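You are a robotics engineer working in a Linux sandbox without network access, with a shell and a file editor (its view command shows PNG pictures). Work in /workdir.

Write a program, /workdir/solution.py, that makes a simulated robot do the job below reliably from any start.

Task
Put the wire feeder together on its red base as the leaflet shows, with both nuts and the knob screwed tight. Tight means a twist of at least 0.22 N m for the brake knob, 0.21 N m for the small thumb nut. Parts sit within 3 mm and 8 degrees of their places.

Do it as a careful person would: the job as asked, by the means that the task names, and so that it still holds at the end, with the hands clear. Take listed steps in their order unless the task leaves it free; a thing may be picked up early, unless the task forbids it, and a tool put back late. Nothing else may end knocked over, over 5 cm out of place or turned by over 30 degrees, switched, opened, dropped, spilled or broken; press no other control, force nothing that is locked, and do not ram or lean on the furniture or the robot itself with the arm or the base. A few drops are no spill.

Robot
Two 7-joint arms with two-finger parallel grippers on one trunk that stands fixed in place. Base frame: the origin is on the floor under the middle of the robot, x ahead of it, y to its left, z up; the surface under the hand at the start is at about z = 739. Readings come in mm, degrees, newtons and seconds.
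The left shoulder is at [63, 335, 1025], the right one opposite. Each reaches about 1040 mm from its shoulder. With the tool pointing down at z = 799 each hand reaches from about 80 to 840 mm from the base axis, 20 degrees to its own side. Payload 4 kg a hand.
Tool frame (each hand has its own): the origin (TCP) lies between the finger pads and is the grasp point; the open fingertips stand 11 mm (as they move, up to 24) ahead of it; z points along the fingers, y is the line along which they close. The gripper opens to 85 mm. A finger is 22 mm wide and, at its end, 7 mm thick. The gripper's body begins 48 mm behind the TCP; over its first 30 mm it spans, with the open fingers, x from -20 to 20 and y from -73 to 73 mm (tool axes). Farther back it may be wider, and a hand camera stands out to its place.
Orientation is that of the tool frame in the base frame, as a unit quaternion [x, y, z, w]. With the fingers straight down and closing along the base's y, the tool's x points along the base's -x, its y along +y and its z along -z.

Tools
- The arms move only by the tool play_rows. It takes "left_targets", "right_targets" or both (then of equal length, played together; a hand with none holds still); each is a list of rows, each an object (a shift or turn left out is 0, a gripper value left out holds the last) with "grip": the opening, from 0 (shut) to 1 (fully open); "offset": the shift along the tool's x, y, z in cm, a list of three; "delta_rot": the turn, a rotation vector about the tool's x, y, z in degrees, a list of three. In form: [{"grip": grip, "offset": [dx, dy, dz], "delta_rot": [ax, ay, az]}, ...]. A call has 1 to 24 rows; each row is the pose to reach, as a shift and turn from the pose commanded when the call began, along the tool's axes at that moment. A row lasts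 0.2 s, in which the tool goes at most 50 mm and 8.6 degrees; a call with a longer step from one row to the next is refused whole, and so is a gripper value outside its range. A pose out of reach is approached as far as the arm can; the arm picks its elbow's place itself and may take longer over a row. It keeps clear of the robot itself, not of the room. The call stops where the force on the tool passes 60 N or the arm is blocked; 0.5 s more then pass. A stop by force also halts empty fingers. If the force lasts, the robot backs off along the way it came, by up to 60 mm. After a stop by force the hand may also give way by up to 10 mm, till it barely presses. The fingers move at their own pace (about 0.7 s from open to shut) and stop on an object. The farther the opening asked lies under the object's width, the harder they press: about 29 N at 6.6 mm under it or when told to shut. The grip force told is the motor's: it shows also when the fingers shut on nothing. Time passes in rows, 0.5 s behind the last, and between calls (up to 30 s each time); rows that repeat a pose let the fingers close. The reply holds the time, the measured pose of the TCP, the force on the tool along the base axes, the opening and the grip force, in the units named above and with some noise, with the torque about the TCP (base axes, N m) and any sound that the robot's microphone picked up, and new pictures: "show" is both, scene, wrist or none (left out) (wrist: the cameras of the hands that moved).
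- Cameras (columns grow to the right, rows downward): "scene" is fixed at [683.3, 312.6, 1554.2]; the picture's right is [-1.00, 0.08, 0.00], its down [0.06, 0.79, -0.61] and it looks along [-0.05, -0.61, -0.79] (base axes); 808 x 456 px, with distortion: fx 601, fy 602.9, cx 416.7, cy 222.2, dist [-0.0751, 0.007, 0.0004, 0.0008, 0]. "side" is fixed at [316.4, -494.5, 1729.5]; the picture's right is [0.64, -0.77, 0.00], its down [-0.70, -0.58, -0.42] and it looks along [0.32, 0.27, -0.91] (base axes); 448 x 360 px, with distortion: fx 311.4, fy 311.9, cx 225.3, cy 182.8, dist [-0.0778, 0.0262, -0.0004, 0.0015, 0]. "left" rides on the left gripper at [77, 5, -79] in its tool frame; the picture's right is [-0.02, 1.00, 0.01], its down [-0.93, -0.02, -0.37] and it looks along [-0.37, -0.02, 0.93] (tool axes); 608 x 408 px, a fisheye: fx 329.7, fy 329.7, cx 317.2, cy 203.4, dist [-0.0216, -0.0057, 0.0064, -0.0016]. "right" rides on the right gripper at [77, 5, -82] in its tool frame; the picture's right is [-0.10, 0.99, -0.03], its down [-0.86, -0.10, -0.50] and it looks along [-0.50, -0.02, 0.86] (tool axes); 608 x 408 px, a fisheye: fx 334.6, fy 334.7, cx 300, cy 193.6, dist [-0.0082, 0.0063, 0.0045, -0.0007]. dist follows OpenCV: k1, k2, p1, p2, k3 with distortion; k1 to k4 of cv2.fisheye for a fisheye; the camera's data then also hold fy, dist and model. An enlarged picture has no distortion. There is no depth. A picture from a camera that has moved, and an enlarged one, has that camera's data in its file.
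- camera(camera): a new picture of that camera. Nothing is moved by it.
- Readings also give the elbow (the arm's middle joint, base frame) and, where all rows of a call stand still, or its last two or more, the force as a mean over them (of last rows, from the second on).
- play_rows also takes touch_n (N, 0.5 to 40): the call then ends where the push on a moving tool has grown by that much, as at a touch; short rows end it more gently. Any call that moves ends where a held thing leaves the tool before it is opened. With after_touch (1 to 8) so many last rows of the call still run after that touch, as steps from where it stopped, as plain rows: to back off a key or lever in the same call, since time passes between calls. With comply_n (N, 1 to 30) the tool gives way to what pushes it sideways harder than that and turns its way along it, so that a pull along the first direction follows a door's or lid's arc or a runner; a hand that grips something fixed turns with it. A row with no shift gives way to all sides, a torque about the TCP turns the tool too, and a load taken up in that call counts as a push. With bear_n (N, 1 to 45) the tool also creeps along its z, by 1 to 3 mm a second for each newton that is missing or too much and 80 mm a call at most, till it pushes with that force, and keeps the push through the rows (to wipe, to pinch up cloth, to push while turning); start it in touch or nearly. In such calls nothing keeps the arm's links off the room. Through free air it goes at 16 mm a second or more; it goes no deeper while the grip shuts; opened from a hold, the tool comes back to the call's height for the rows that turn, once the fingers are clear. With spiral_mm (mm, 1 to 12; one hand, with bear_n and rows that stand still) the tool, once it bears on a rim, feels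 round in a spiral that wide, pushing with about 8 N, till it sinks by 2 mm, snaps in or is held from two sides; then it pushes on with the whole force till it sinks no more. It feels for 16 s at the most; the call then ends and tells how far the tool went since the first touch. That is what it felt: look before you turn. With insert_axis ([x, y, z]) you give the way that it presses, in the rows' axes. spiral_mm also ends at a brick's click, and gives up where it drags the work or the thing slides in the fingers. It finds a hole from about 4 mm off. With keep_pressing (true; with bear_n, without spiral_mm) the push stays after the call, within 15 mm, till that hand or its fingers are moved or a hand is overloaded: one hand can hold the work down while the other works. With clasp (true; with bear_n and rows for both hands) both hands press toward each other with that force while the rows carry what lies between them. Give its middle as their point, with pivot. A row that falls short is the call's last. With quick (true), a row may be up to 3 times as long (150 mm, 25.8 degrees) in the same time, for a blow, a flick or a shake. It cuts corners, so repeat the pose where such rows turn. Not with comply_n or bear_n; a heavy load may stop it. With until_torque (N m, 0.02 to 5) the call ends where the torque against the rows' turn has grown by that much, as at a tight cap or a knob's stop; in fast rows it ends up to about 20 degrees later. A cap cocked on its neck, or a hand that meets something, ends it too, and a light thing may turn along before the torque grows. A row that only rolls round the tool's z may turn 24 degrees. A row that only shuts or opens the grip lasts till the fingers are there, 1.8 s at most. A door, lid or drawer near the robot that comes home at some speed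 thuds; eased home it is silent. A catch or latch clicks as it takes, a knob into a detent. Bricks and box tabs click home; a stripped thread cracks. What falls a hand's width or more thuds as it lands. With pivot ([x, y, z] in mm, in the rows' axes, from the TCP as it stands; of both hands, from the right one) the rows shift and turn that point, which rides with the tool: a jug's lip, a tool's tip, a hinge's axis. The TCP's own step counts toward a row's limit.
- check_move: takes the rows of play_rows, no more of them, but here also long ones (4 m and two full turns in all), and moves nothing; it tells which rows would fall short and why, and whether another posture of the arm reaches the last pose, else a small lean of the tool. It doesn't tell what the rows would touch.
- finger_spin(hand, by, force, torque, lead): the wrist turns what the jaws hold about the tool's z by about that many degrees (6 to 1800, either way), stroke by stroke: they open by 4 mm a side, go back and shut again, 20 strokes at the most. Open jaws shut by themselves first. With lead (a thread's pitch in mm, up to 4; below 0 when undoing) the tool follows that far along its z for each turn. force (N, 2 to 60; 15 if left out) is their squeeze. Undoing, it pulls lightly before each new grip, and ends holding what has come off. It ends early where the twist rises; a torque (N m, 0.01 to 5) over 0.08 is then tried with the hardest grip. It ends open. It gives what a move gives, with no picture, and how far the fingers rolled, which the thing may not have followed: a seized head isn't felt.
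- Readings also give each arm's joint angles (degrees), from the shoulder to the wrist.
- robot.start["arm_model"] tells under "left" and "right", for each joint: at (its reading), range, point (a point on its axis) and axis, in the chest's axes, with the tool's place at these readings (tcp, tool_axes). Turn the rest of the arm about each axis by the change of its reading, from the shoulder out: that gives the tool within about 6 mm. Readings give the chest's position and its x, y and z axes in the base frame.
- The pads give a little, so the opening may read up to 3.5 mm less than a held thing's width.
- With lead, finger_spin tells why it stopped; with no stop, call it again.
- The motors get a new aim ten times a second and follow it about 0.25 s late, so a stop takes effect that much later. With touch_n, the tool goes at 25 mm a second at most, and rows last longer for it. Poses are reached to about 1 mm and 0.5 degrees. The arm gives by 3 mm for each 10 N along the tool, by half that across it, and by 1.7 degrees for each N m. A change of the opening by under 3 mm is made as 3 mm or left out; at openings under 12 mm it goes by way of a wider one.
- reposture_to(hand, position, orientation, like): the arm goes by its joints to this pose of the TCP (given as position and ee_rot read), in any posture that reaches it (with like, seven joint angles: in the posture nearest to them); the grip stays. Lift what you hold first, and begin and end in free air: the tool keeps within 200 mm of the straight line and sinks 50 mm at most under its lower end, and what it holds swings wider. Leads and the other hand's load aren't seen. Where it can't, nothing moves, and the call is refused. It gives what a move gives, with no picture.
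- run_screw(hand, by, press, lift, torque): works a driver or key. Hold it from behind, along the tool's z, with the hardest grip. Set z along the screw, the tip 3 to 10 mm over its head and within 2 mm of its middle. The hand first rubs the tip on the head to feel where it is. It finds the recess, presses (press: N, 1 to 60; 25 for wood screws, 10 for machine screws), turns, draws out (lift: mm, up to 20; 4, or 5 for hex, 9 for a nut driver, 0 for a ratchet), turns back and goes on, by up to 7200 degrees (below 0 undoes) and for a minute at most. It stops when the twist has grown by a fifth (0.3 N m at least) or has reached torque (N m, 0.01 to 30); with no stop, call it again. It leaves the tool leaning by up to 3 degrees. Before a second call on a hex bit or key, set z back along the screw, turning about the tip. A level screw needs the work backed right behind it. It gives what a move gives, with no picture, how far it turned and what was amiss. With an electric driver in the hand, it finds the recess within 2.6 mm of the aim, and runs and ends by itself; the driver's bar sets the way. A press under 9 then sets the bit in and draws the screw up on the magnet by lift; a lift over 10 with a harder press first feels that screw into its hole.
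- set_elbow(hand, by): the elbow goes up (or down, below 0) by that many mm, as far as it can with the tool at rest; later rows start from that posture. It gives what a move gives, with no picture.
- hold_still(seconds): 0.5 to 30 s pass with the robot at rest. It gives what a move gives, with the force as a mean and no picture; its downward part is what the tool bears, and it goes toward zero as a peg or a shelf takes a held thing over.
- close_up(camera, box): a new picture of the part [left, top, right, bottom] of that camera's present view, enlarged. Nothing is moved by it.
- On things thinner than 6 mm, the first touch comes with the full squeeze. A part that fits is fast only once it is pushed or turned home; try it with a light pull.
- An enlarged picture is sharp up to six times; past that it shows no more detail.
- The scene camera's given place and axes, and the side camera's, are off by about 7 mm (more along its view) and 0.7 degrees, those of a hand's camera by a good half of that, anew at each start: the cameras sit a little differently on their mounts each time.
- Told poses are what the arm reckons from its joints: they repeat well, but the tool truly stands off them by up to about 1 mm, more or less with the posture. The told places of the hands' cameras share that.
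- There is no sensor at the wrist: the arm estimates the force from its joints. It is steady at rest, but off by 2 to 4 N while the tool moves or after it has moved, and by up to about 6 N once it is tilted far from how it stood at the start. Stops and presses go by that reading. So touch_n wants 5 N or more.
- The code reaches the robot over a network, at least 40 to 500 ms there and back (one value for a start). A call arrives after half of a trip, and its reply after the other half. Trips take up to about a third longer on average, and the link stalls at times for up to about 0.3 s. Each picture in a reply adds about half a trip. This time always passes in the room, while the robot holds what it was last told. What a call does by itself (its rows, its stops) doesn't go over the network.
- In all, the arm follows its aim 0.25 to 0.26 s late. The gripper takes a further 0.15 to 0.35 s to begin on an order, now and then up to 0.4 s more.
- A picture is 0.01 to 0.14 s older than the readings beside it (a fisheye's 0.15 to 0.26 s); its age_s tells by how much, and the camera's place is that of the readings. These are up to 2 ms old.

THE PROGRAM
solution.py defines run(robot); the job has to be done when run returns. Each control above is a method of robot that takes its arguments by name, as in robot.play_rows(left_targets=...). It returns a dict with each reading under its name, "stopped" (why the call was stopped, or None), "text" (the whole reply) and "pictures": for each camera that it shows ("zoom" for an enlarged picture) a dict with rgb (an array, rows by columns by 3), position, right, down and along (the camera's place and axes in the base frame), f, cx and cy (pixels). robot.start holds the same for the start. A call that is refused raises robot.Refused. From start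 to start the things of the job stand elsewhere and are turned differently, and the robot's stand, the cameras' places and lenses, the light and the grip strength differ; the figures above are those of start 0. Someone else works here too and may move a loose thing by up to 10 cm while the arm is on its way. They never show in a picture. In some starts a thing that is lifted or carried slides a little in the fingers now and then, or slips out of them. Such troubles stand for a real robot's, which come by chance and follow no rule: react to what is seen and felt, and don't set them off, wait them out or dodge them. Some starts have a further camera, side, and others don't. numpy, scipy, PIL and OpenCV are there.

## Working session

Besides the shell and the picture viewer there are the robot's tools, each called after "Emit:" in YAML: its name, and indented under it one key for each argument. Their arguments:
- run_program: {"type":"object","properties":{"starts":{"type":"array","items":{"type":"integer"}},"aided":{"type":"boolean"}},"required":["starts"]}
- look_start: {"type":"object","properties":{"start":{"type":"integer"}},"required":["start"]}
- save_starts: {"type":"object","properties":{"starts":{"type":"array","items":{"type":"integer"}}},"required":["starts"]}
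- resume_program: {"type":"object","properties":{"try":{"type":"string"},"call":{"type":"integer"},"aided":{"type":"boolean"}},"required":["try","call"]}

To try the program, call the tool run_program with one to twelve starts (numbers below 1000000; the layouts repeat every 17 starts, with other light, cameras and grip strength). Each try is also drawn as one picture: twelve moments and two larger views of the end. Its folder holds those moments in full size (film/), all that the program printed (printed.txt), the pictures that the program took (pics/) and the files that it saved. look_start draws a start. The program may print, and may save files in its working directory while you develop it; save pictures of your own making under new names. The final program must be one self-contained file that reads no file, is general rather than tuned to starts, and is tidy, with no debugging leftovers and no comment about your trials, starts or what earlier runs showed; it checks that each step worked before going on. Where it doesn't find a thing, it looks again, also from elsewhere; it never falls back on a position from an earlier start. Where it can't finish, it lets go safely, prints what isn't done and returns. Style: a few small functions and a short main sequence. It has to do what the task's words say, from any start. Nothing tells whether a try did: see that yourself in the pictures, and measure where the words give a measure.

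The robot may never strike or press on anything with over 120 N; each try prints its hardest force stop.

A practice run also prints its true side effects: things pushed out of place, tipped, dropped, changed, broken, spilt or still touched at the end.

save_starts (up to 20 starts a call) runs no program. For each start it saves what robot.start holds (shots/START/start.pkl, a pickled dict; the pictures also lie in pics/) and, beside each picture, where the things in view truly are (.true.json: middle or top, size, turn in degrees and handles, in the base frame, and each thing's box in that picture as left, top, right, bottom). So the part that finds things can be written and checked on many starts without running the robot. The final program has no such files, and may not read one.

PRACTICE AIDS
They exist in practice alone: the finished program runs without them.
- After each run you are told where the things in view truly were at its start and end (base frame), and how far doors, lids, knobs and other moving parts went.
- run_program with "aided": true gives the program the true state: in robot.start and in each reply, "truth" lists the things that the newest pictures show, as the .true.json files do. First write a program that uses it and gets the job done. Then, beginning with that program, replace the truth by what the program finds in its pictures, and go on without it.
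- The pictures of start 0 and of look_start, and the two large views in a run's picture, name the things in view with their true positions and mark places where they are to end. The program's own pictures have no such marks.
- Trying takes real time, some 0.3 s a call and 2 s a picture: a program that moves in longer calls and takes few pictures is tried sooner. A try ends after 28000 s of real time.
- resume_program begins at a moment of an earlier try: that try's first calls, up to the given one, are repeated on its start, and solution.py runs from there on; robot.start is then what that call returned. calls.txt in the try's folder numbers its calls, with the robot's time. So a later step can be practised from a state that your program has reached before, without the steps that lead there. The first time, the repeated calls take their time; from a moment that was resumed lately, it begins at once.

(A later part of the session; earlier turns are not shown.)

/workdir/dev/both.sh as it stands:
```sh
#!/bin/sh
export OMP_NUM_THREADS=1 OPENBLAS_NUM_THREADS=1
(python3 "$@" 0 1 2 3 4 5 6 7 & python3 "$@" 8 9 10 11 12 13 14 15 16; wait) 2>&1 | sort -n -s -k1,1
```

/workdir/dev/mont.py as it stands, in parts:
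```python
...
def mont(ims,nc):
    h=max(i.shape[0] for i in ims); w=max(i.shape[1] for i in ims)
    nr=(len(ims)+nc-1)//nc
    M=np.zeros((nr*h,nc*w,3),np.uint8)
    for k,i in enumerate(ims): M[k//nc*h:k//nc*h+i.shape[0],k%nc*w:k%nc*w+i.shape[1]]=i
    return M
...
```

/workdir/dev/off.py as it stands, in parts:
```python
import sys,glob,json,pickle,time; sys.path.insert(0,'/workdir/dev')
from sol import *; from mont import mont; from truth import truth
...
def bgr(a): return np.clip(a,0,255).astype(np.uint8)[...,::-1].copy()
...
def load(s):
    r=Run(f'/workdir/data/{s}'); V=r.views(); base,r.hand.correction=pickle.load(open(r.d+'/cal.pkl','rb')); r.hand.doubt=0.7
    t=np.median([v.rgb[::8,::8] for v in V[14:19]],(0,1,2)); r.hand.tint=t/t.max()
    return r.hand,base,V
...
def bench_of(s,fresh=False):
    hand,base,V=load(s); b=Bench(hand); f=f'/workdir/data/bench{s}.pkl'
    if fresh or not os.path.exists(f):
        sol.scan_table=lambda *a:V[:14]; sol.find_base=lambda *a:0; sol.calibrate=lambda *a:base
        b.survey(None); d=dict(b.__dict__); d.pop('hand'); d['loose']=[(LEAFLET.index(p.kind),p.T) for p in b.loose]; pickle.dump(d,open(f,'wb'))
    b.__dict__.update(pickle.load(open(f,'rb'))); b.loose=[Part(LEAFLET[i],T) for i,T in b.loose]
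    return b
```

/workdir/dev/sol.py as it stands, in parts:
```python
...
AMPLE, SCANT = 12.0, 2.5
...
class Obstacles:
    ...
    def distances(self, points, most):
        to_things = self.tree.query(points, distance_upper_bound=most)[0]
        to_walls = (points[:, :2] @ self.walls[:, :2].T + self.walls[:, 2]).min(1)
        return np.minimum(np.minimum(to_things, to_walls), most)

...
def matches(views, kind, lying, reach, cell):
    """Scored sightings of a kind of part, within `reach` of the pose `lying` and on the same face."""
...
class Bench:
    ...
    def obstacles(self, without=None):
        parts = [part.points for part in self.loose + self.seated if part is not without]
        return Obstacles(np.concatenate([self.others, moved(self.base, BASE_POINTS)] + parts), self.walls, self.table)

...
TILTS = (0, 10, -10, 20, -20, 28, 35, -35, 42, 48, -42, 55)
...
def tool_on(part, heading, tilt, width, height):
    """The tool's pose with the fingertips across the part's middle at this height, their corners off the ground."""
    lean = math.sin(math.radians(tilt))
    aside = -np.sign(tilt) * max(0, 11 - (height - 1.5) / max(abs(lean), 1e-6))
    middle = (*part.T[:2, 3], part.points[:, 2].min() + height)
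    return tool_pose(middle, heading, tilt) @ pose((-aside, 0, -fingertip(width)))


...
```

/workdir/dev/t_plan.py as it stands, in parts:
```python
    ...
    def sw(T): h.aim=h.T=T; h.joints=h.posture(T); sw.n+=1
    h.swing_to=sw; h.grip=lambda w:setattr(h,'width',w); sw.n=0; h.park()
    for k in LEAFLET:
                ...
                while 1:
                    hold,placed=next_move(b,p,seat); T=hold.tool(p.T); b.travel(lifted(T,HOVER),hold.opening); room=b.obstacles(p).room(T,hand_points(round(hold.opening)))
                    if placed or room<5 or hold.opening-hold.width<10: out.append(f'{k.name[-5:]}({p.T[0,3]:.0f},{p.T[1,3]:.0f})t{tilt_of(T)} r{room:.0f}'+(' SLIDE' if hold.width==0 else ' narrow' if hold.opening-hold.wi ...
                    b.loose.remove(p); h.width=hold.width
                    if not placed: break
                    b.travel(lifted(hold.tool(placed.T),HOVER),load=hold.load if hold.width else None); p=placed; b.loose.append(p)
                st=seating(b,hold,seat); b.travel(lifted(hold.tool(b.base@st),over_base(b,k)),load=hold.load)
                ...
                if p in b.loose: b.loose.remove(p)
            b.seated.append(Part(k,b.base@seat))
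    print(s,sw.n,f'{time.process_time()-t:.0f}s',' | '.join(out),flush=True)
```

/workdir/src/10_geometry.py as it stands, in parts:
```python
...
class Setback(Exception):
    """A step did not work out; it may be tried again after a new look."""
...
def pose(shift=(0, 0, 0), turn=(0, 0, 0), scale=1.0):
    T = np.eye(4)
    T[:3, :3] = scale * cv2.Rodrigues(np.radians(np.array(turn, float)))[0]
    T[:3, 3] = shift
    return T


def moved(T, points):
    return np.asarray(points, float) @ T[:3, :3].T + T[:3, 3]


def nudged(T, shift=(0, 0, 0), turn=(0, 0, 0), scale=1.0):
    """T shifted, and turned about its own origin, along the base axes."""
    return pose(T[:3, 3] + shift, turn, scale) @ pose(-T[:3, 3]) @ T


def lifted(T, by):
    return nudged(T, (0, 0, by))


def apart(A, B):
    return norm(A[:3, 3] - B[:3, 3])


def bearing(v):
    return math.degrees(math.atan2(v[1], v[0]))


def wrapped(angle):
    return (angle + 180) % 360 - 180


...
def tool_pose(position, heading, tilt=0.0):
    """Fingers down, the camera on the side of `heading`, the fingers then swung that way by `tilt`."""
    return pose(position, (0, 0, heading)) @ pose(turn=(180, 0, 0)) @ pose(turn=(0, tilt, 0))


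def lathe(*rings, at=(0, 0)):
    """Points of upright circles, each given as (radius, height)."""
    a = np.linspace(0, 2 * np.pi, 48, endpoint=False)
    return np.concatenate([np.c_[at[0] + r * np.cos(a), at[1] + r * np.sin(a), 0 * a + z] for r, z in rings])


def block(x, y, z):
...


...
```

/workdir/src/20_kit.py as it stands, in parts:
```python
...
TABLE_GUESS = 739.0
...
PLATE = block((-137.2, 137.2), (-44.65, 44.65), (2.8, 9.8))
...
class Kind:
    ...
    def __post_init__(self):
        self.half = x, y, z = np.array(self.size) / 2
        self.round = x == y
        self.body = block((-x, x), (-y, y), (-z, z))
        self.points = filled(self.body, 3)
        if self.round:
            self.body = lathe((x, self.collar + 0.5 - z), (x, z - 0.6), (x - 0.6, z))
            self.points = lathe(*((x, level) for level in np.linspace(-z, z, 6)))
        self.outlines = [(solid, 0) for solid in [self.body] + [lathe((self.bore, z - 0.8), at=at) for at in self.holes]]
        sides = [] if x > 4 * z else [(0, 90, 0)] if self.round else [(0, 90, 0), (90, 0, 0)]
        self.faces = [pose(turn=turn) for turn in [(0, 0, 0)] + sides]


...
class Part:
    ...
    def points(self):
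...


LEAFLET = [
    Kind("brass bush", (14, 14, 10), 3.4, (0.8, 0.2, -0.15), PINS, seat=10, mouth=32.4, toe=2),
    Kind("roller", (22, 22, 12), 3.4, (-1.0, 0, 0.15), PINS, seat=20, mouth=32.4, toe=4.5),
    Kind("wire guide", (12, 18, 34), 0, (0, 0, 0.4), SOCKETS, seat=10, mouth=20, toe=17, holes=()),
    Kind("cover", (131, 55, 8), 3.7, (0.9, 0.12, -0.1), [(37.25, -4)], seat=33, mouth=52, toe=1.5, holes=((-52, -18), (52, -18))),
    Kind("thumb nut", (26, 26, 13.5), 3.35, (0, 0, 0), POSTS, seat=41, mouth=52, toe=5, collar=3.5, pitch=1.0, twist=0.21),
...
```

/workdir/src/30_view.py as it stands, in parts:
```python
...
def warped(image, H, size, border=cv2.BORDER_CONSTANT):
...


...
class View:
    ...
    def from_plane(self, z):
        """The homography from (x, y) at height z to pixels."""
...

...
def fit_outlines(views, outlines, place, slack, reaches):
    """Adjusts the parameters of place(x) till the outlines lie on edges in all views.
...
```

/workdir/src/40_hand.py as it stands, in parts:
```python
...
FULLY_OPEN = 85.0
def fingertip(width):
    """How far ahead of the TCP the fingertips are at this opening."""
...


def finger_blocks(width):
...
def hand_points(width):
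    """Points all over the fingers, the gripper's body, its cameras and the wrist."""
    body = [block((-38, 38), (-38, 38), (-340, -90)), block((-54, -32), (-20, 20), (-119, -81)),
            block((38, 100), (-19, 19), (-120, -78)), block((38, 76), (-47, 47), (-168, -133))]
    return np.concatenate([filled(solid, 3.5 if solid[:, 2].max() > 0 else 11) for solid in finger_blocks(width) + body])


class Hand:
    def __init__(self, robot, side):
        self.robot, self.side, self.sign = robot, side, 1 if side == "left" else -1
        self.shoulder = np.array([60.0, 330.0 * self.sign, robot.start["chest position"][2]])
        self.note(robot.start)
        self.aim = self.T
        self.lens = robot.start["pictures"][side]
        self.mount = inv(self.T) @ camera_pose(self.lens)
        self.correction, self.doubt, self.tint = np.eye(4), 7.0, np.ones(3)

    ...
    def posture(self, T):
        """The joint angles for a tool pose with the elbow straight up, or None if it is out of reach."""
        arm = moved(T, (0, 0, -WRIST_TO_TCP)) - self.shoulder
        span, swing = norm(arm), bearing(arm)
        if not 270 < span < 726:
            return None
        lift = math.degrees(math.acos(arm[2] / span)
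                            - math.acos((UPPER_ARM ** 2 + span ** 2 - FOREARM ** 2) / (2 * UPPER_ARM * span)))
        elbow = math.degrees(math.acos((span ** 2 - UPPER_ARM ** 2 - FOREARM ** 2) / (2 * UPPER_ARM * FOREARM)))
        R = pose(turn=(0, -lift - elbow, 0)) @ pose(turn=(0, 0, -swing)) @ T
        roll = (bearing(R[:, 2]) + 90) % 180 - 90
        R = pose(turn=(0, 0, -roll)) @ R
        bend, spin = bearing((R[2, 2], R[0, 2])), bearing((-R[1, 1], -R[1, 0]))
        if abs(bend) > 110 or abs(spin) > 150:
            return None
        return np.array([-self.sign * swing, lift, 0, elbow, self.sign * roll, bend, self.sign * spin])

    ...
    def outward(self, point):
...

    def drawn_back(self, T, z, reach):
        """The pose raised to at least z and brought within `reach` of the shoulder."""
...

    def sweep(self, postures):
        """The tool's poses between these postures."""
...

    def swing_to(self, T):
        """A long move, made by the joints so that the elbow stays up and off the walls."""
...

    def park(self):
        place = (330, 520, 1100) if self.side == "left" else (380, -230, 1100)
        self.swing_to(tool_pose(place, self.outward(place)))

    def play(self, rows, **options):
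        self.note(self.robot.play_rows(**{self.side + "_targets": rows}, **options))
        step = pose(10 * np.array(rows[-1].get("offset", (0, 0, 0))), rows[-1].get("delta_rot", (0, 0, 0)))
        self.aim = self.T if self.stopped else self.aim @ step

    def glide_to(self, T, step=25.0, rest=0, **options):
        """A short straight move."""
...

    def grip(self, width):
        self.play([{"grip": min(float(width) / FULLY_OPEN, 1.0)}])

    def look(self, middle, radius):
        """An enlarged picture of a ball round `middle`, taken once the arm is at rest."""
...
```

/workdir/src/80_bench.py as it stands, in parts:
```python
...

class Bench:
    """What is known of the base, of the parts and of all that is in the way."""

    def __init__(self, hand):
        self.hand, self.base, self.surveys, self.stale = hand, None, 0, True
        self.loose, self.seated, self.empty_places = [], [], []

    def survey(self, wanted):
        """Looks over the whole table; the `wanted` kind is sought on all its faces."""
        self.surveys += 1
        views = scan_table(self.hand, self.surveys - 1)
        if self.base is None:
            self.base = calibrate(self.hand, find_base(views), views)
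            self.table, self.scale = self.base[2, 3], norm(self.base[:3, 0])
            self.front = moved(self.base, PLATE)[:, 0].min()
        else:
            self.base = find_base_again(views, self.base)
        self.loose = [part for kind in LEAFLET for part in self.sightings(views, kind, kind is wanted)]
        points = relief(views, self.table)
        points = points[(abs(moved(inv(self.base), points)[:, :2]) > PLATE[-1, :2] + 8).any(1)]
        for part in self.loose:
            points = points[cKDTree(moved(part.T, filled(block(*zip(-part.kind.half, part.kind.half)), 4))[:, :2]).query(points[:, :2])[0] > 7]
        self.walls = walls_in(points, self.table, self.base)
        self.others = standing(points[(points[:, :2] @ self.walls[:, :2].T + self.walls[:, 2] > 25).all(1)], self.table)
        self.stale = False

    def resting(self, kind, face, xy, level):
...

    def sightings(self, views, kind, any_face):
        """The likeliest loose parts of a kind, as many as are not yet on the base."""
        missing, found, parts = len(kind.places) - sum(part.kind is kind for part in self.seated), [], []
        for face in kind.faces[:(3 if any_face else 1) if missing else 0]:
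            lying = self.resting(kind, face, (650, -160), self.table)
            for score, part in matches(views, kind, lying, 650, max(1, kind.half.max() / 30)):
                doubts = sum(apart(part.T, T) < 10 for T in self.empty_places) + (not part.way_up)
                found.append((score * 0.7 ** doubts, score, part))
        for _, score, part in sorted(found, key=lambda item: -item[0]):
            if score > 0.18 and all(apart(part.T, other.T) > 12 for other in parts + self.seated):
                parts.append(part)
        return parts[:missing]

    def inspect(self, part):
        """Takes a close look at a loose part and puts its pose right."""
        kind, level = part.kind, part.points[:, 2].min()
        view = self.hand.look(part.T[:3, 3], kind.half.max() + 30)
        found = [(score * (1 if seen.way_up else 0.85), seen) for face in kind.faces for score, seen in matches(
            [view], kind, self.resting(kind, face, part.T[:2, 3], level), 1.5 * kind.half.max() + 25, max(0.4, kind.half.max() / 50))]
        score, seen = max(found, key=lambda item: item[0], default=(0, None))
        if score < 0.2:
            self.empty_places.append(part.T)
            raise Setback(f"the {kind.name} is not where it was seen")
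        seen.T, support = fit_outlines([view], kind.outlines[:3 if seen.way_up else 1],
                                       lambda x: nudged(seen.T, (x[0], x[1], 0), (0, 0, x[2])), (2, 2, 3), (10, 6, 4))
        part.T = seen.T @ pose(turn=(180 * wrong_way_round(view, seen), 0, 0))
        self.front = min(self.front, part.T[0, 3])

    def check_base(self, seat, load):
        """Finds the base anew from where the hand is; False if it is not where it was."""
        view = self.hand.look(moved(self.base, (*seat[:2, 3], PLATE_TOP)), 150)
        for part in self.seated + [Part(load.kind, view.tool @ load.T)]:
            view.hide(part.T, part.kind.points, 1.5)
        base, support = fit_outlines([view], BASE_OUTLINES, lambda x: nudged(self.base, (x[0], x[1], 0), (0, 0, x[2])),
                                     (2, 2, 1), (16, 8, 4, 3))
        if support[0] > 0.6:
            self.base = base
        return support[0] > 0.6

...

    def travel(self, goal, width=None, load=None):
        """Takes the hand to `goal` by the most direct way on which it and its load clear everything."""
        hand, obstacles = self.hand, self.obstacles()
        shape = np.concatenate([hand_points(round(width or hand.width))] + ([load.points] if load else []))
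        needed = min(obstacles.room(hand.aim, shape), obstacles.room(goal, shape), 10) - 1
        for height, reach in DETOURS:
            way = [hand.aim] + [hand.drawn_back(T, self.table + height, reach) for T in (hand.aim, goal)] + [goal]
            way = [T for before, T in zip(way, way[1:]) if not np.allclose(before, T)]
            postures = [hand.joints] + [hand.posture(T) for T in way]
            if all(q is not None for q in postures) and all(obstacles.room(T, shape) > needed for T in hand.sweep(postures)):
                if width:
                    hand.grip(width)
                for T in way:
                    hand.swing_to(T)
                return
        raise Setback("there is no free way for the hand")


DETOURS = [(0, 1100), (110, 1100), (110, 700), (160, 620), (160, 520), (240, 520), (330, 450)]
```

```bash
cd /workdir
cat > dev/t_why.py <<'E'
import sys; sys.path.insert(0,'/workdir/dev')
from off import *
for s,x,y in eval(sys.argv[1]):
    b=bench_of(s); h=b.hand; p=min(b.loose,key=lambda p:norm(p.T[:2,3]-(x,y))); k=p.kind
    b.loose=[q for q in b.loose if LEAFLET.index(q.kind)>LEAFLET.index(k)]; ob=b.obstacles(); res=[]
    for tilt in TILTS+(60,65):
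        hs=h.outward(p.T[:,3])+np.arange(-135,136,15) if k.round else bearing(p.T[:,0])+np.arange(0,360,90)
        for hd in hs:
            w=np.ptp(p.points@tool_pose((0,0,0),hd)[:3,1])
            if w>75: continue
            T=tool_on(p,hd,tilt,w,max(k.toe,3*(tilt!=0)))
            if h.posture(T) is None: continue
            S=hand_points(round(w+8)); P=moved(T,S); m=0.07*np.clip(10-S[:,2],0,250); d=ob.distances(P,40); i=(d-m).argmin(); j=(P[:,2]-.6*m).argmin()
            res.append(((d-m)[i],f't{tilt} h{wrapped(hd):.0f} room {(d-m)[i]:.0f} dist {d[i]:.0f} tool{S[i].round()} at{(P[i]-(0,0,b.table)).round()} floor {P[j,2]-b.table:.0f}/{.6*m[j]:.0f} hov {h.posture(lifted(T,50)) is not None}'))
    print(s,k.name,p.T[:2,3].round(),'out',round(h.outward(p.T[:,3])),'walls',(b.walls@(*p.T[:2,3],1)).round())
    for r in sorted(res)[::-1][:2]: print('    ',r[1])
E
python3 dev/t_why.py "[(1,982,-29),(3,804,331),(13,961,-98),(14,881,-476),(4,699,-330),(15,729,-282),(7,753,-362),(10,775,-408),(3,782,-44)]"; python3 - <<'E'
import sys; sys.path.insert(0,'/workdir/dev')
from off import *
ims=[]
for s,x,y in [(1,982,-29),(3,804,331),(13,961,-98),(14,881,-476),(4,699,-330),(7,753,-362),(10,775,-408),(3,782,-44)]:
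    b=bench_of(s); hand,base,V=load(s); G=np.array([[1,0,x-170],[0,1,y-170],[0,0,1.]]); A=N=0
    for v in V[:14]:
        H=v.from_plane(b.table+3)@G; sh=warped(v.clear,H,(340,340)); N=N+sh; A=A+sh[...,None]*warped(v.rgb,H,(340,340))
    im=bgr(A/np.maximum(N,1)[...,None]); P=b.others[np.argsort(b.others[:,2])]; col=cv2.applyColorMap((np.sqrt(np.clip(P[:,2]-b.table+8,0,300)/300)*255).astype(np.uint8)[:,None],cv2.COLORMAP_TURBO)[:,0]
    for q,c in zip(P,col): cv2.circle(im,(int(q[0]-x+170),int(q[1]-y+170)),1,c.tolist(),-1)
    v,u=np.mgrid[:340,:340]
    for a,bb,c in b.walls: im[abs(a*(u+x-170)+bb*(v+y-170)+c)<.6]=(0,0,255)
    ims.append(im)
cv2.imwrite('view/a.png',mont(ims,4))
E
```

```text
1 wire guide [982. -29.] out 18 walls [684. 163.]
     t55 h30 room -1 dist 3 tool[-10.  64. -48.] at[ 957. -117.   50.] floor 8/0 hov True
     t60 h30 room -2 dist 3 tool[-20.  64. -48.] at[ 951. -121.   36.] floor 8/0 hov True
3 brake knob [804. 331.] out 42 walls [719. 229.]
     t65 h27 room 11 dist 18 tool[-38.  38. -90.] at[718. 245.  25.] floor 2/0 hov True
     t60 h42 room 5 dist 11 tool[-54.  10. -81.] at[726. 248.  16.] floor 2/0 hov True
13 spool [961. -98.] out 14 walls [691. 156.]
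     t55 h-16 room 1 dist 3 tool[-15.  63. -20.] at[ 909. -149.   21.] floor 3/0 hov True
     t55 h-1 room 1 dist 4 tool[ -5.  63. -31.] at[ 921. -161.   36.] floor 3/0 hov True
14 roller [ 881. -476.] out -10 walls [160. 117.]
     t35 h20 room -2 dist 2 tool[ 20. -64. -48.] at[ 840. -423.   78.] floor 2/0 hov True
     t48 h5 room -3 dist 1 tool[ 20. -64. -48.] at[ 840. -415.   73.] floor 2/0 hov True
4 cover [ 699. -330.] out 0 walls [347. 324.]
     t42 h-95 room 2 dist 2 tool[-11. -36.  11.] at[ 735. -325.    8.] floor 3/0 hov True
     t-42 h85 room 2 dist 2 tool[11. 36. 11.] at[ 735. -325.    8.] floor 3/0 hov True
15 cover [ 729. -282.] out 4 walls [339. 302.]
     t0 h97 room 2 dist 2 tool[-11.  36.  14.] at[ 766. -288.    7.] floor 3/0 hov True
     t0 h-83 room 2 dist 2 tool[ 11. -36.  14.] at[ 766. -288.    7.] floor 3/0 hov True
7 cover [ 753. -362.] out -3 walls [ 72. 329.]
     t42 h-7 room 3 dist 3 tool[-11.  36.   7.] at[ 739. -397.   11.] floor 3/0 hov True
     t35 h-7 room 2 dist 2 tool[-11.  36.  14.] at[ 744. -397.    6.] floor 3/0 hov True
10 cover [ 775. -408.] out -6 walls [ 64. 297.]
     t60 h-4 room 1 dist 3 tool[ 15.  64. -21.] at[ 749. -471.   44.] floor 3/0 hov True
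     t65 h-4 room 0 dist 1 tool[-11.  37.   3.] at[ 758. -444.    8.] floor 5/4 hov True
3 cover [782. -44.] out 22 walls [350. 302.]
```

View /workdir/view/a.png

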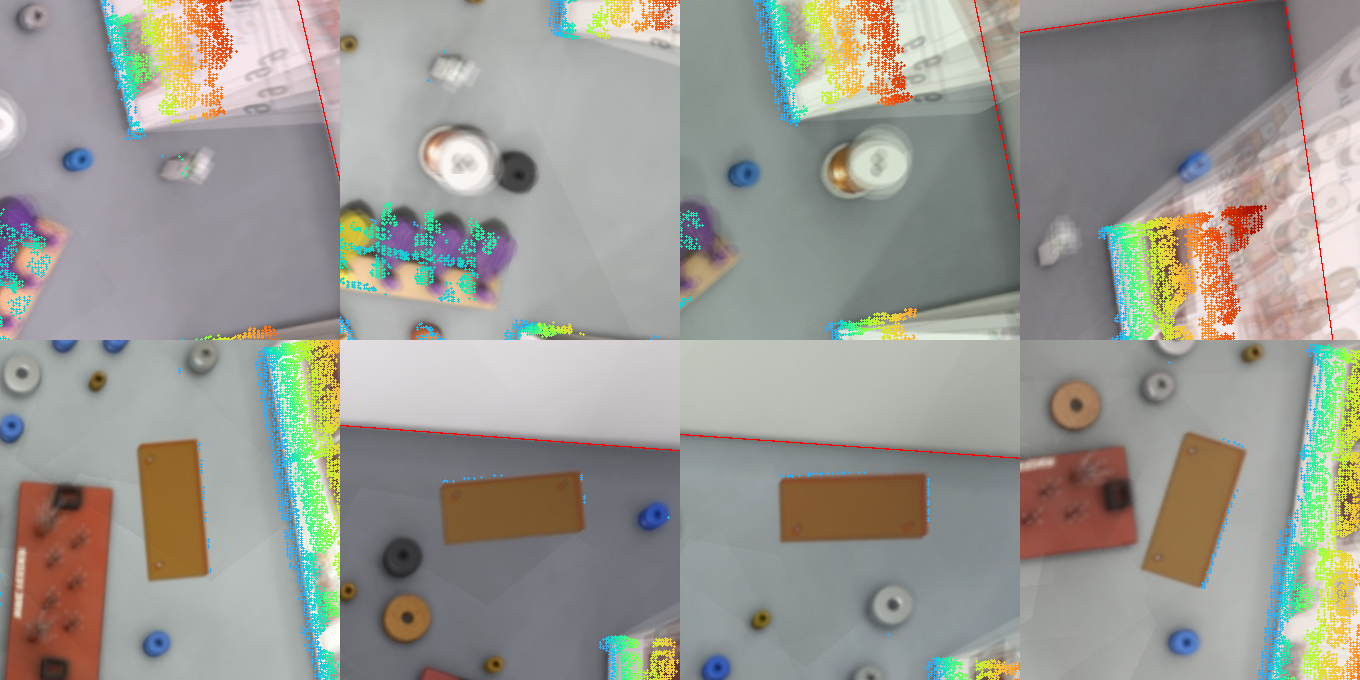

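```bash
cd /workdir
cat > src/90_planning.py <<'E'
# ---------------------------------------------------------------- choosing a grip

HOVER = 50.0
TILTS = (0, 10, -10, 20, -20, 28, 35, -35, 42, 48, -42, 55, 60, 64)


@dataclass
class Hold:
    """A way to take a part. `load` is the part in the tool's frame once the fingers are shut."""
    T: np.ndarray
    tilt: float
    opening: float
    width: float
    load: Part

    def tool(self, part_pose):
        return part_pose @ inv(self.load.T)


def tool_on(part, heading, tilt, width, height):
    """The tool's pose with the fingertips across the part's middle at this height, their corners off the ground."""
    aside = np.sign(tilt) * max(0, 11 - (height - 1.5) / max(abs(math.sin(math.radians(tilt))), 1e-6))
    middle = (*part.T[:2, 3], part.points[:, 2].min() + height)
    return tool_pose(middle, heading, tilt) @ pose((aside, 0, -fingertip(width)))


def room_at(hand, obstacles, T, opening):
    """The free space for the hand as it comes straight down to T."""
    ends = T, lifted(T, HOVER)
    if any(hand.posture(end) is None for end in ends):
        return -math.inf
    return min(obstacles.room(end, hand_points(round(opening))) for end in ends)


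def holds(hand, obstacles, part, tilts, makeshift=False):
    """The ways to grip a part, the best first. A makeshift grip may be high up, or turn the part as it shuts."""
    kind, tall, found = part.kind, np.ptp(part.points[:, 2]), []
    heights = [tall / 2] if part.way_up < 1 else {max(kind.toe, 3), max(kind.toe, tall - 7, 3)} if makeshift else [kind.toe]
    if kind.round and part.way_up:
        headings, skews = hand.outward(part.T[:, 3]) + np.arange(-135, 136, 7.5), [0]
    else:
        headings = bearing(part.T[:, 0 if part.way_up else 2]) + np.arange(0, 360, 90 if part.way_up else 180)
        skews = (0, -8, 8, -16, 16, -24, 24) if makeshift else [0]
    for heading, skew in itertools.product(headings, skews):
        squared = Part(kind, nudged(part.T, turn=(0, 0, skew)))
        frame = inv(tool_pose(part.T[:3, 3], heading + skew))
        before, width = moved(frame, part.points), np.ptp(moved(frame, squared.points)[:, 1])
        across = np.ptp(before[abs(before[:, 0]) < 14, 1])
        if across + 8 > FULLY_OPEN or (skew and obstacles.distances(squared.points, 30).min() < 5):
            continue
        for tilt, height, play in itertools.product(tilts, heights, (min(14, FULLY_OPEN - across), 8)):
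            T = tool_on(part, heading + skew, tilt, width, height)
            room = room_at(hand, obstacles, T, across + play)
            if room >= SCANT:
                flaws = abs(tilt) / 15 + abs(skew) / 8 + height / 8 + abs(hand.posture(T)[6]) / 60
                found.append((room + play / 2.5 - flaws, Hold(T, tilt, across + play, width, Part(kind, inv(T) @ squared.T))))
    return [hold for _, hold in sorted(found, key=lambda item: -item[0])]


def over_base(bench, kind):
    """How far over its seat a part clears everything on the base."""
    return (82 - kind.seat) * bench.scale


def seating(bench, hold, seat):
    """Of the turns in which the part fits its seat, the best for the hand; None if it can manage none."""
    hand, kind, obstacles, found = bench.hand, hold.load.kind, bench.obstacles(), []
    turns = (0,) if kind.holes else (0, 180)
    if kind.round:
        turns = bearing(bench.base[:, 0]) - bearing(hold.tool(bench.base @ seat)[:, 0]) + np.arange(0, 360, 15)
    for turn in turns:
        T = hold.tool(bench.base @ seat @ pose(turn=(0, 0, turn)))
        if hand.posture(T) is not None and hand.posture(lifted(T, over_base(bench, kind))) is not None:
            room, roll = obstacles.room(T, hand_points(round(hold.width + 4))), hand.posture(T)[6]
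            found.append((-abs(roll - STROKE / 3) if kind.pitch else min(room, 6) - abs(roll) / 120, turn))
    return seat @ pose(turn=(0, 0, max(found)[1])) if found else None


def direct_hold(bench, obstacles, part, seat):
    upright = holds(bench.hand, obstacles, part, [0]) if part.way_up == 1 else []
    return next((hold for hold in upright[:8] if seating(bench, hold, seat) is not None), None)


def free_spots(bench, obstacles):
    """A few roomy places on the table, well within reach."""
    spots = block(np.arange(max(bench.front, 400), 750, 10), np.arange(-650, 200, 10), [bench.table + 10])
    spots = spots[abs(norm(spots[:, :2] - bench.hand.shoulder[:2], axis=1) - 560) < 120]
    spots = spots[(abs(moved(inv(bench.base), spots)[:, :2]) > PLATE[-1, :2]).any(1)]
    room = obstacles.distances(spots, 150)
    for _ in range(6):
        best = spots[room.argmax()]
        room[norm(spots - best, axis=1) < 60] = -math.inf
        yield best[:2]


def set_downs(bench, obstacles, hold, tilt):
    """Poses in which a held part can be set down with the tool at this tilt."""
    shape = np.concatenate([hold.load.points, finger_blocks(hold.width)[0] + (0, 0, 1)])
    for spot, turn in itertools.product(free_spots(bench, obstacles), (0, -40, 40, -80, 80, -120, 120)):
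        T = tool_pose((0, 0, 0), bench.hand.outward(spot) + turn, tilt)
        T = nudged(T, (*(spot - (T @ hold.load.T)[:2, 3]), bench.table + 0.3 - moved(T, shape)[:, 2].min()))
        placed = Part(hold.load.kind, T @ hold.load.T)
        if min(room_at(bench.hand, obstacles, T, hold.opening), obstacles.distances(placed.points, 30).min()) > 8:
            yield placed


def turn_over(bench, obstacles, part):
    """A hold, and a pose to set the part down in, that turn it a quarter toward upright; None if there are none."""
    for hold in holds(bench.hand, obstacles, part, (55, 48, -35, -42) if part.way_up < 1 else ()):
        tilt = hold.tilt - math.copysign(90, hold.tilt)
        if round((tool_pose((0, 0, 0), 0, tilt) @ hold.load.T)[2, 2]) > part.way_up:
            for placed in set_downs(bench, obstacles, hold, tilt):
                return hold, placed
    return None


def next_move(bench, part, seat):
    """How to take the part, and where to set it down for a better grip (None if it can go straight to its seat)."""
    obstacles = bench.obstacles(without=part)
    if hold := direct_hold(bench, obstacles, part, seat):
        return hold, None
    if move := turn_over(bench, obstacles, part):
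        return move
    for hold in holds(bench.hand, obstacles, part, TILTS, makeshift=True)[:6]:
        for placed in set_downs(bench, obstacles, hold, hold.tilt):
            if direct_hold(bench, obstacles, placed, seat) or turn_over(bench, obstacles, placed):
                return hold, placed
    bench.empty_places.append(part.T)
    raise Setback(f"the hand cannot get at the {part.kind.name}")


E
rm src/90_handling.py; cat > src/92_handling.py <<'E'
# ---------------------------------------------------------------- handling the parts

STROKE = 180


def check_grip(bench):
    hold = bench.hold
    if abs(bench.hand.width - hold.width) > 4:
        bench.hold = None
        raise Setback(f"the {hold.load.kind.name} is not in the fingers")


def check_load(bench):
    """Sees how the part truly lies in the fingers."""
    check_grip(bench)
    load = bench.hold.load
    view = bench.hand.look(moved(bench.hand.aim, load.T[:3, 3]), min(load.kind.half.max() + 16, 70))
    T, support = fit_outlines([view], load.kind.outlines, lambda x: view.tool @ nudged(load.T, (x[0], x[1], 0)),
                              (3, 0.3), (24, 12, 6))
    load.T = inv(view.tool) @ T


def take(bench, part, hold):
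    hand = bench.hand
    hand.glide_to(lifted(hold.T, np.ptp(part.points[:, 2]) + 5), step=5, touch_n=12)
    if not hand.stopped:
        hand.glide_to(hold.T, step=4, rest=1, touch_n=12)
    if apart(hand.T, hold.T) > 2.5:
        raise Setback(f"the fingers met something over the {part.kind.name}")
    hand.grip(0)
    bench.loose.remove(part)
    bench.hold = hold
    check_grip(bench)
    hand.glide_to(lifted(hold.T, HOVER), step=12)
    check_grip(bench)


def let_go(bench, play, rise):
    bench.hand.grip(bench.hold.width + play)
    bench.hold = None
    bench.hand.glide_to(lifted(bench.hand.aim, rise), step=12)


def set_down(bench, placed):
    T = bench.hold.tool(placed.T)
    bench.travel(lifted(T, HOVER))
    check_grip(bench)
    bench.hand.glide_to(lifted(T, 8), step=5, touch_n=12)
    bench.hand.glide_to(T, step=2, rest=1, touch_n=8)
    let_go(bench, 10, HOVER)
    placed.T = lifted(placed.T, bench.table - placed.points[:, 2].min())
    bench.loose.append(placed)


def fetch(bench, part, seat):
    """Gets the part into the hand so that it can go on its seat, by way of the table if need be."""
    settled = False
    for _ in range(14):
        hold, stopover = next_move(bench, part, seat)
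        bench.travel(lifted(hold.T, HOVER), hold.opening)
        if not settled:
            settled = bench.inspect(part)
            continue
        take(bench, part, hold)
        if stopover is None:
            return
        set_down(bench, stopover)
        part, settled = stopover, False
    raise Setback(f"no good grip on the {part.kind.name}")


def hover_over(bench, seat):
    """Brings the held part over its seat, and returns the tool's pose for the seat itself."""
    for _ in range(2):
        place = seating(bench, bench.hold, seat)
        if place is None:
            raise Setback("the seat is out of reach")
        bench.travel(lifted(bench.hold.tool(bench.base @ place), over_base(bench, bench.hold.load.kind)))
        check_grip(bench)
        if bench.check_base(seat):
            check_load(bench)
            return bench.hold.tool(bench.base @ place)
        bench.survey(None)
    raise Setback("the base is not where it was seen")


def put_on(bench, seat):
    """Lowers the held part on its pin, stud or socket as far as it goes; returns the tool's pose for the seat."""
    hand, kind = bench.hand, bench.hold.load.kind
    entry = (kind.mouth - kind.seat) * bench.scale
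    for attempt in range(3):
        T = hover_over(bench, seat)
        hand.glide_to(lifted(T, entry + 4), step=8, rest=2)
        hand.glide_to(lifted(T, entry - 4), step=1.5, rest=1, touch_n=7)
        if attempt and hand.T[2, 3] - T[2, 3] > entry - 2.5:
            hand.feel_for_hole()
        check_grip(bench)
        if hand.T[2, 3] - T[2, 3] <= entry - 2.5:
            hand.glide_to(lifted(hand.aim, T[2, 3] - hand.aim[2, 3]), step=1 if kind.pitch else 3, rest=1, touch_n=7)
            check_grip(bench)
            return lifted(hand.aim, T[2, 3] - hand.aim[2, 3])
        hand.glide_to(lifted(T, over_base(bench, kind)))
    raise Setback(f"the {kind.name} does not go on")


def stroke(hand, width, sink, first):
    """One turn of the wrist with the hardest grip; returns the twist that it meets at the end."""
    back = [] if first else [{"grip": (width + 8) / FULLY_OPEN}] + [
        {"delta_rot": [0, 0, -STROKE * k / 9]} for k in range(1, 10)] + [{"grip": 0, "delta_rot": [0, 0, -STROKE]}]
    hand.play(back + [{"offset": [0, 0, round(sink * min(k / 9, 1) / 10, 2)],
                       "delta_rot": [0, 0, STROKE * (min(k / 9, 1) - (not first))]} for k in range(1, 12)])
    return hand.twist


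def screw_down(bench, T):
    hand, kind = bench.hand, bench.hold.load.kind
    lead = kind.pitch * STROKE / 360
    for number in range(math.ceil((hand.T[2, 3] - T[2, 3]) / lead) + 6):
        stroke(hand, bench.hold.width, np.clip(hand.aim[2, 3] - T[2, 3], 0, lead), number == 0)


def height_over_seat(bench, part):
    """How far over its seat a part that was let go sits; raises a Setback if it is not there."""
    view = bench.hand.look(part.T[:3, 3], part.kind.half.max() + 20)
    T, support = fit_outlines([view], part.kind.outlines, lambda x: lifted(part.T, x[0]), (3,), (16, 10, 6))
    return T[2, 3] - part.T[2, 3]


def fit_part(bench, kind, place):
    if bench.stale:
        bench.survey(kind)
    parts = [part for part in bench.loose if part.kind is kind]
    if not parts:
        raise Setback(f"no {kind.name} is in sight")
    seat = pose((*place, kind.seat + kind.half[2]))
    fetch(bench, min(parts, key=lambda part: norm(part.T[:3, 3] - bench.hand.shoulder)), seat)
    T = put_on(bench, seat)
    if kind.pitch:
        screw_down(bench, T)
    let_go(bench, 7, over_base(bench, kind))
    height_over_seat(bench, Part(kind, bench.base @ seat))
    bench.fitted.append(Part(kind, seat))


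E
cat > src/99_main.py <<'E'
# ---------------------------------------------------------------- the job

def recover(bench):
    """Frees the hand after a setback."""
    bench.stale = True
    if bench.hold:
        set_down(bench, next(set_downs(bench, bench.obstacles(), bench.hold, bench.hold.tilt)))
    elif bench.hand.T[2, 3] < TABLE_GUESS + 100:
        bench.hand.grip(bench.hand.width + 8)
        bench.hand.glide_to(lifted(bench.hand.aim, HOVER))


def run(robot):
    Hand(robot, "left").park()
    bench = Bench(Hand(robot, "right"))
    for kind in LEAFLET:
        for place in kind.places:
            for _ in range(3):
                try:
                    fit_part(bench, kind, place)
                    break
                except Setback as setback:
                    print(f"{kind.name}: {setback}")
                    recover(bench)
            else:
                return
    bench.travel(bench.hand.rest)
E
python3 - <<'E'
import re
p='/workdir/src/80_bench.py'; s=open(p).read()
s=s.replace("self.loose, self.seated, self.empty_places = [], [], []",'''self.loose, self.fitted, self.empty_places, self.hold = [], [], [], None

    @property
    def seated(self):
        return [Part(part.kind, self.base @ part.T) for part in self.fitted]''')
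s=s.replace('''        self.surveys += 1
''','''        if self.base is None:
            self.hand.park()
        else:
            self.travel(self.hand.rest)
        if not self.hold:
            self.hand.grip(FULLY_OPEN)
        self.surveys += 1
''')
s=s.replace("self.loose = [part for kind in LEAFLET for part in self.sightings(views, kind, kind is wanted)]","self.loose = self.sightings(views, wanted)")
s=re.sub(r"            points = points\[cKDTree.*\n","            points = points[cKDTree(part.points).query(points)[0] > 12 + 0.15 * part.kind.half.max()]\n",s)
a=s.index('    def sightings'); b=s.index('    def inspect')
s=s[:a]+'''    def sightings(self, views, wanted):
        """The likeliest loose parts, of each kind as many as are not yet on the base."""
        missing = {kind: len(kind.places) - sum(part.kind is kind for part in self.fitted) for kind in LEAFLET}
        found, parts = [], []
        for kind in filter(missing.get, LEAFLET):
            for face in kind.faces if kind is wanted else kind.faces[:1]:
                lying = self.resting(kind, face, (650, -160), self.table)
                for score, part in matches(views, kind, lying, 650, max(1, kind.half.max() / 30)):
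                    doubts = sum(apart(part.T, T) < 10 for T in self.empty_places) + (not part.way_up)
                    found.append((score * 0.7 ** (doubts + (apart(part.T, self.base) / 520) ** 6), score, part))
        for _, score, part in sorted(found, key=lambda item: -item[0]):
            alone = all(apart(part.T, other.T) > 5 + other.kind.half[1] for other in parts + self.seated)
            if score > 0.18 and alone and missing[part.kind]:
                missing[part.kind] -= 1
                parts.append(part)
        return parts

'''+s[b:]
s=s.replace('"""Takes a close look at a loose part and puts its pose right."""','"""Takes a close look at a loose part and puts its pose right; True if it lay about as expected."""')
s=s.replace("        part.T = seen.T @ pose(turn","        expected = apart(seen.T, part.T) < 6 and abs(seen.way_up) == abs(part.way_up)\n        part.T = seen.T @ pose(turn")
s=s.replace("        self.front = min(self.front, part.T[0, 3])\n","        self.front = min(self.front, part.T[0, 3])\n        return expected\n")
s=s.replace("def check_base(self, seat, load):","def check_base(self, seat):").replace("[Part(load.kind, view.tool @ load.T)]","[Part(self.hold.load.kind, view.tool @ self.hold.load.T)]")
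a=s.index('    def travel')
s=s[:a]+'''    def travel(self, goal, opening=0):
        """Takes the hand to about `goal` by the most direct way on which it and its load clear everything."""
        hand, obstacles = self.hand, self.obstacles()
        if opening and abs(opening - hand.width) > 2:
            hand.grip(opening)
        if apart(hand.aim, goal) < 6 and abs(hand.aim - goal)[:3, :3].max() < 0.06:
            return
        shape = np.concatenate([hand_points(round(hand.width))] + ([self.hold.load.points] if self.hold else []))
        needed = min(obstacles.room(hand.aim, shape), obstacles.room(goal, shape), 10) - 2
        for height, reach in DETOURS:
            way = [hand.aim] + [hand.drawn_back(T, self.table + height, reach) for T in (hand.aim, goal)] + [goal]
            way = [T for before, T in zip(way, way[1:]) if not np.allclose(before, T)]
            postures = [hand.joints] + [hand.posture(T) for T in way]
            if all(q is not None for q in postures) and all(obstacles.room(T, shape) > needed for T in hand.sweep(postures)):
                for T in way:
                    hand.swing_to(T)
                return
        raise Setback("there is no free way for the hand")


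'''
s=s.replace("class Bench:","DETOURS = [(0, 1100), (110, 1100), (110, 800), (110, 700), (160, 620), (160, 520), (240, 620), (330, 500)]\n\n\nclass Bench:")
open(p,'w').write(s)
p='/workdir/src/40_hand.py'; s=open(p).read()
a=s.index('    def park'); b=s.index('    def play')
s=s[:a]+'''    def park(self):
        self.swing_to(self.rest)

'''+s[b:]
s=s.replace("        self.lens =",'''        place = (330, 520, 1100) if side == "left" else (380, -230, 1100)
        self.rest = tool_pose(place, self.outward(place))
        self.lens =''',1)
s=s.replace("    def grip(",'''    def feel_for_hole(self):
        self.play([{}] * 10, bear_n=8, spiral_mm=3)
        self.aim = nudged(self.aim, (self.T - self.aim)[:3, 3])

    def grip(''',1).replace("270 < span","360 < span").replace("3.5 if solid[:, 2].max() > 0 else 11","np.interp(solid[:, 2].max(), (-90, 0), (10, 3.5))")
open(p,'w').write(s)
p='/workdir/src/20_kit.py'; s=open(p).read()
s=s.replace("self.points = lathe(*((x, level) for level in np.linspace(-z, z, 6)))","self.points = lathe(*((x, level) for level in np.linspace(-z, z, 6)), (0.6 * x, z))"); open(p,'w').write(s)
p='/workdir/dev/off.py'; s=open(p).read()
s=s.replace("        b.survey(None)","        hand.park=lambda:0; hand.grip=lambda w:0\n        b.survey(LEAFLET[0])"); open(p,'w').write(s)
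p='/workdir/dev/t_plan.py'; s=open(p).read()
s=s.replace("h.park()","sw(h.rest)").replace("T=hold.tool(p.T); b.travel","T=hold.T; b.hold=None; b.travel").replace("h.width=hold.width","h.width=hold.width; b.hold=hold").replace(",load=hold.load if hold.width else None","").replace(",load=hold.load","").replace("b.seated.append(Part(k,b.base@seat))","b.fitted.append(Part(k,seat))").replace("if placed or room<5","if abs(hold.tilt)>40 or room<9")
open(p,'w').write(s)
E
dev/build.sh; dev/both.sh dev/t_plan.py f
```

```text
0 66 20s 16s
1 67 37s 15s | guide(982,-29)t48 r11
2 62 22s 14s
3 74 32s 14s | FAIL cover(782,-44) the hand cannot  | spool(741,314)t42 r12 |  knob(804,331)t60 r12
4 58 29s 14s
5 55 28s 15s | spool(885,81)t42 r11
6 73 38s 15s |  bush(758,273)t42 r12
7 72 30s 15s | cover(753,-362)t48 r12
8 55 15s 16s |  bush(750,-322)t0 r6 |  bush(736,-104)t0 r5
9 67 30s 15s
10 66 30s 14s | cover(775,-408)t64 r7
11 63 37s 15s
12 63 33s 14s | WRONG brass bush [array([740., -14.]), array([ 476., -475.]), array([ 717., -257.]), array([ 453., -321.]), array([ 577., -163.])] | FAIL brass bush(577,-163) the hand cannot  | cover(544,-214)t0 r12 narrow | b nut(722,-205)t0 r7
13 64 26s 15s | spool(961,-98)t55 r10
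14 57 21s 14s | FAIL roller(881,-476) the hand cannot 
15 57 15s 15s |  bush(772,-394)t0 r3 | cover(729,-282)t0 r12 narrow |  ring(869,69)t35 r7
16 60 34s 15s |  bush(477,-528)t0 r8
```

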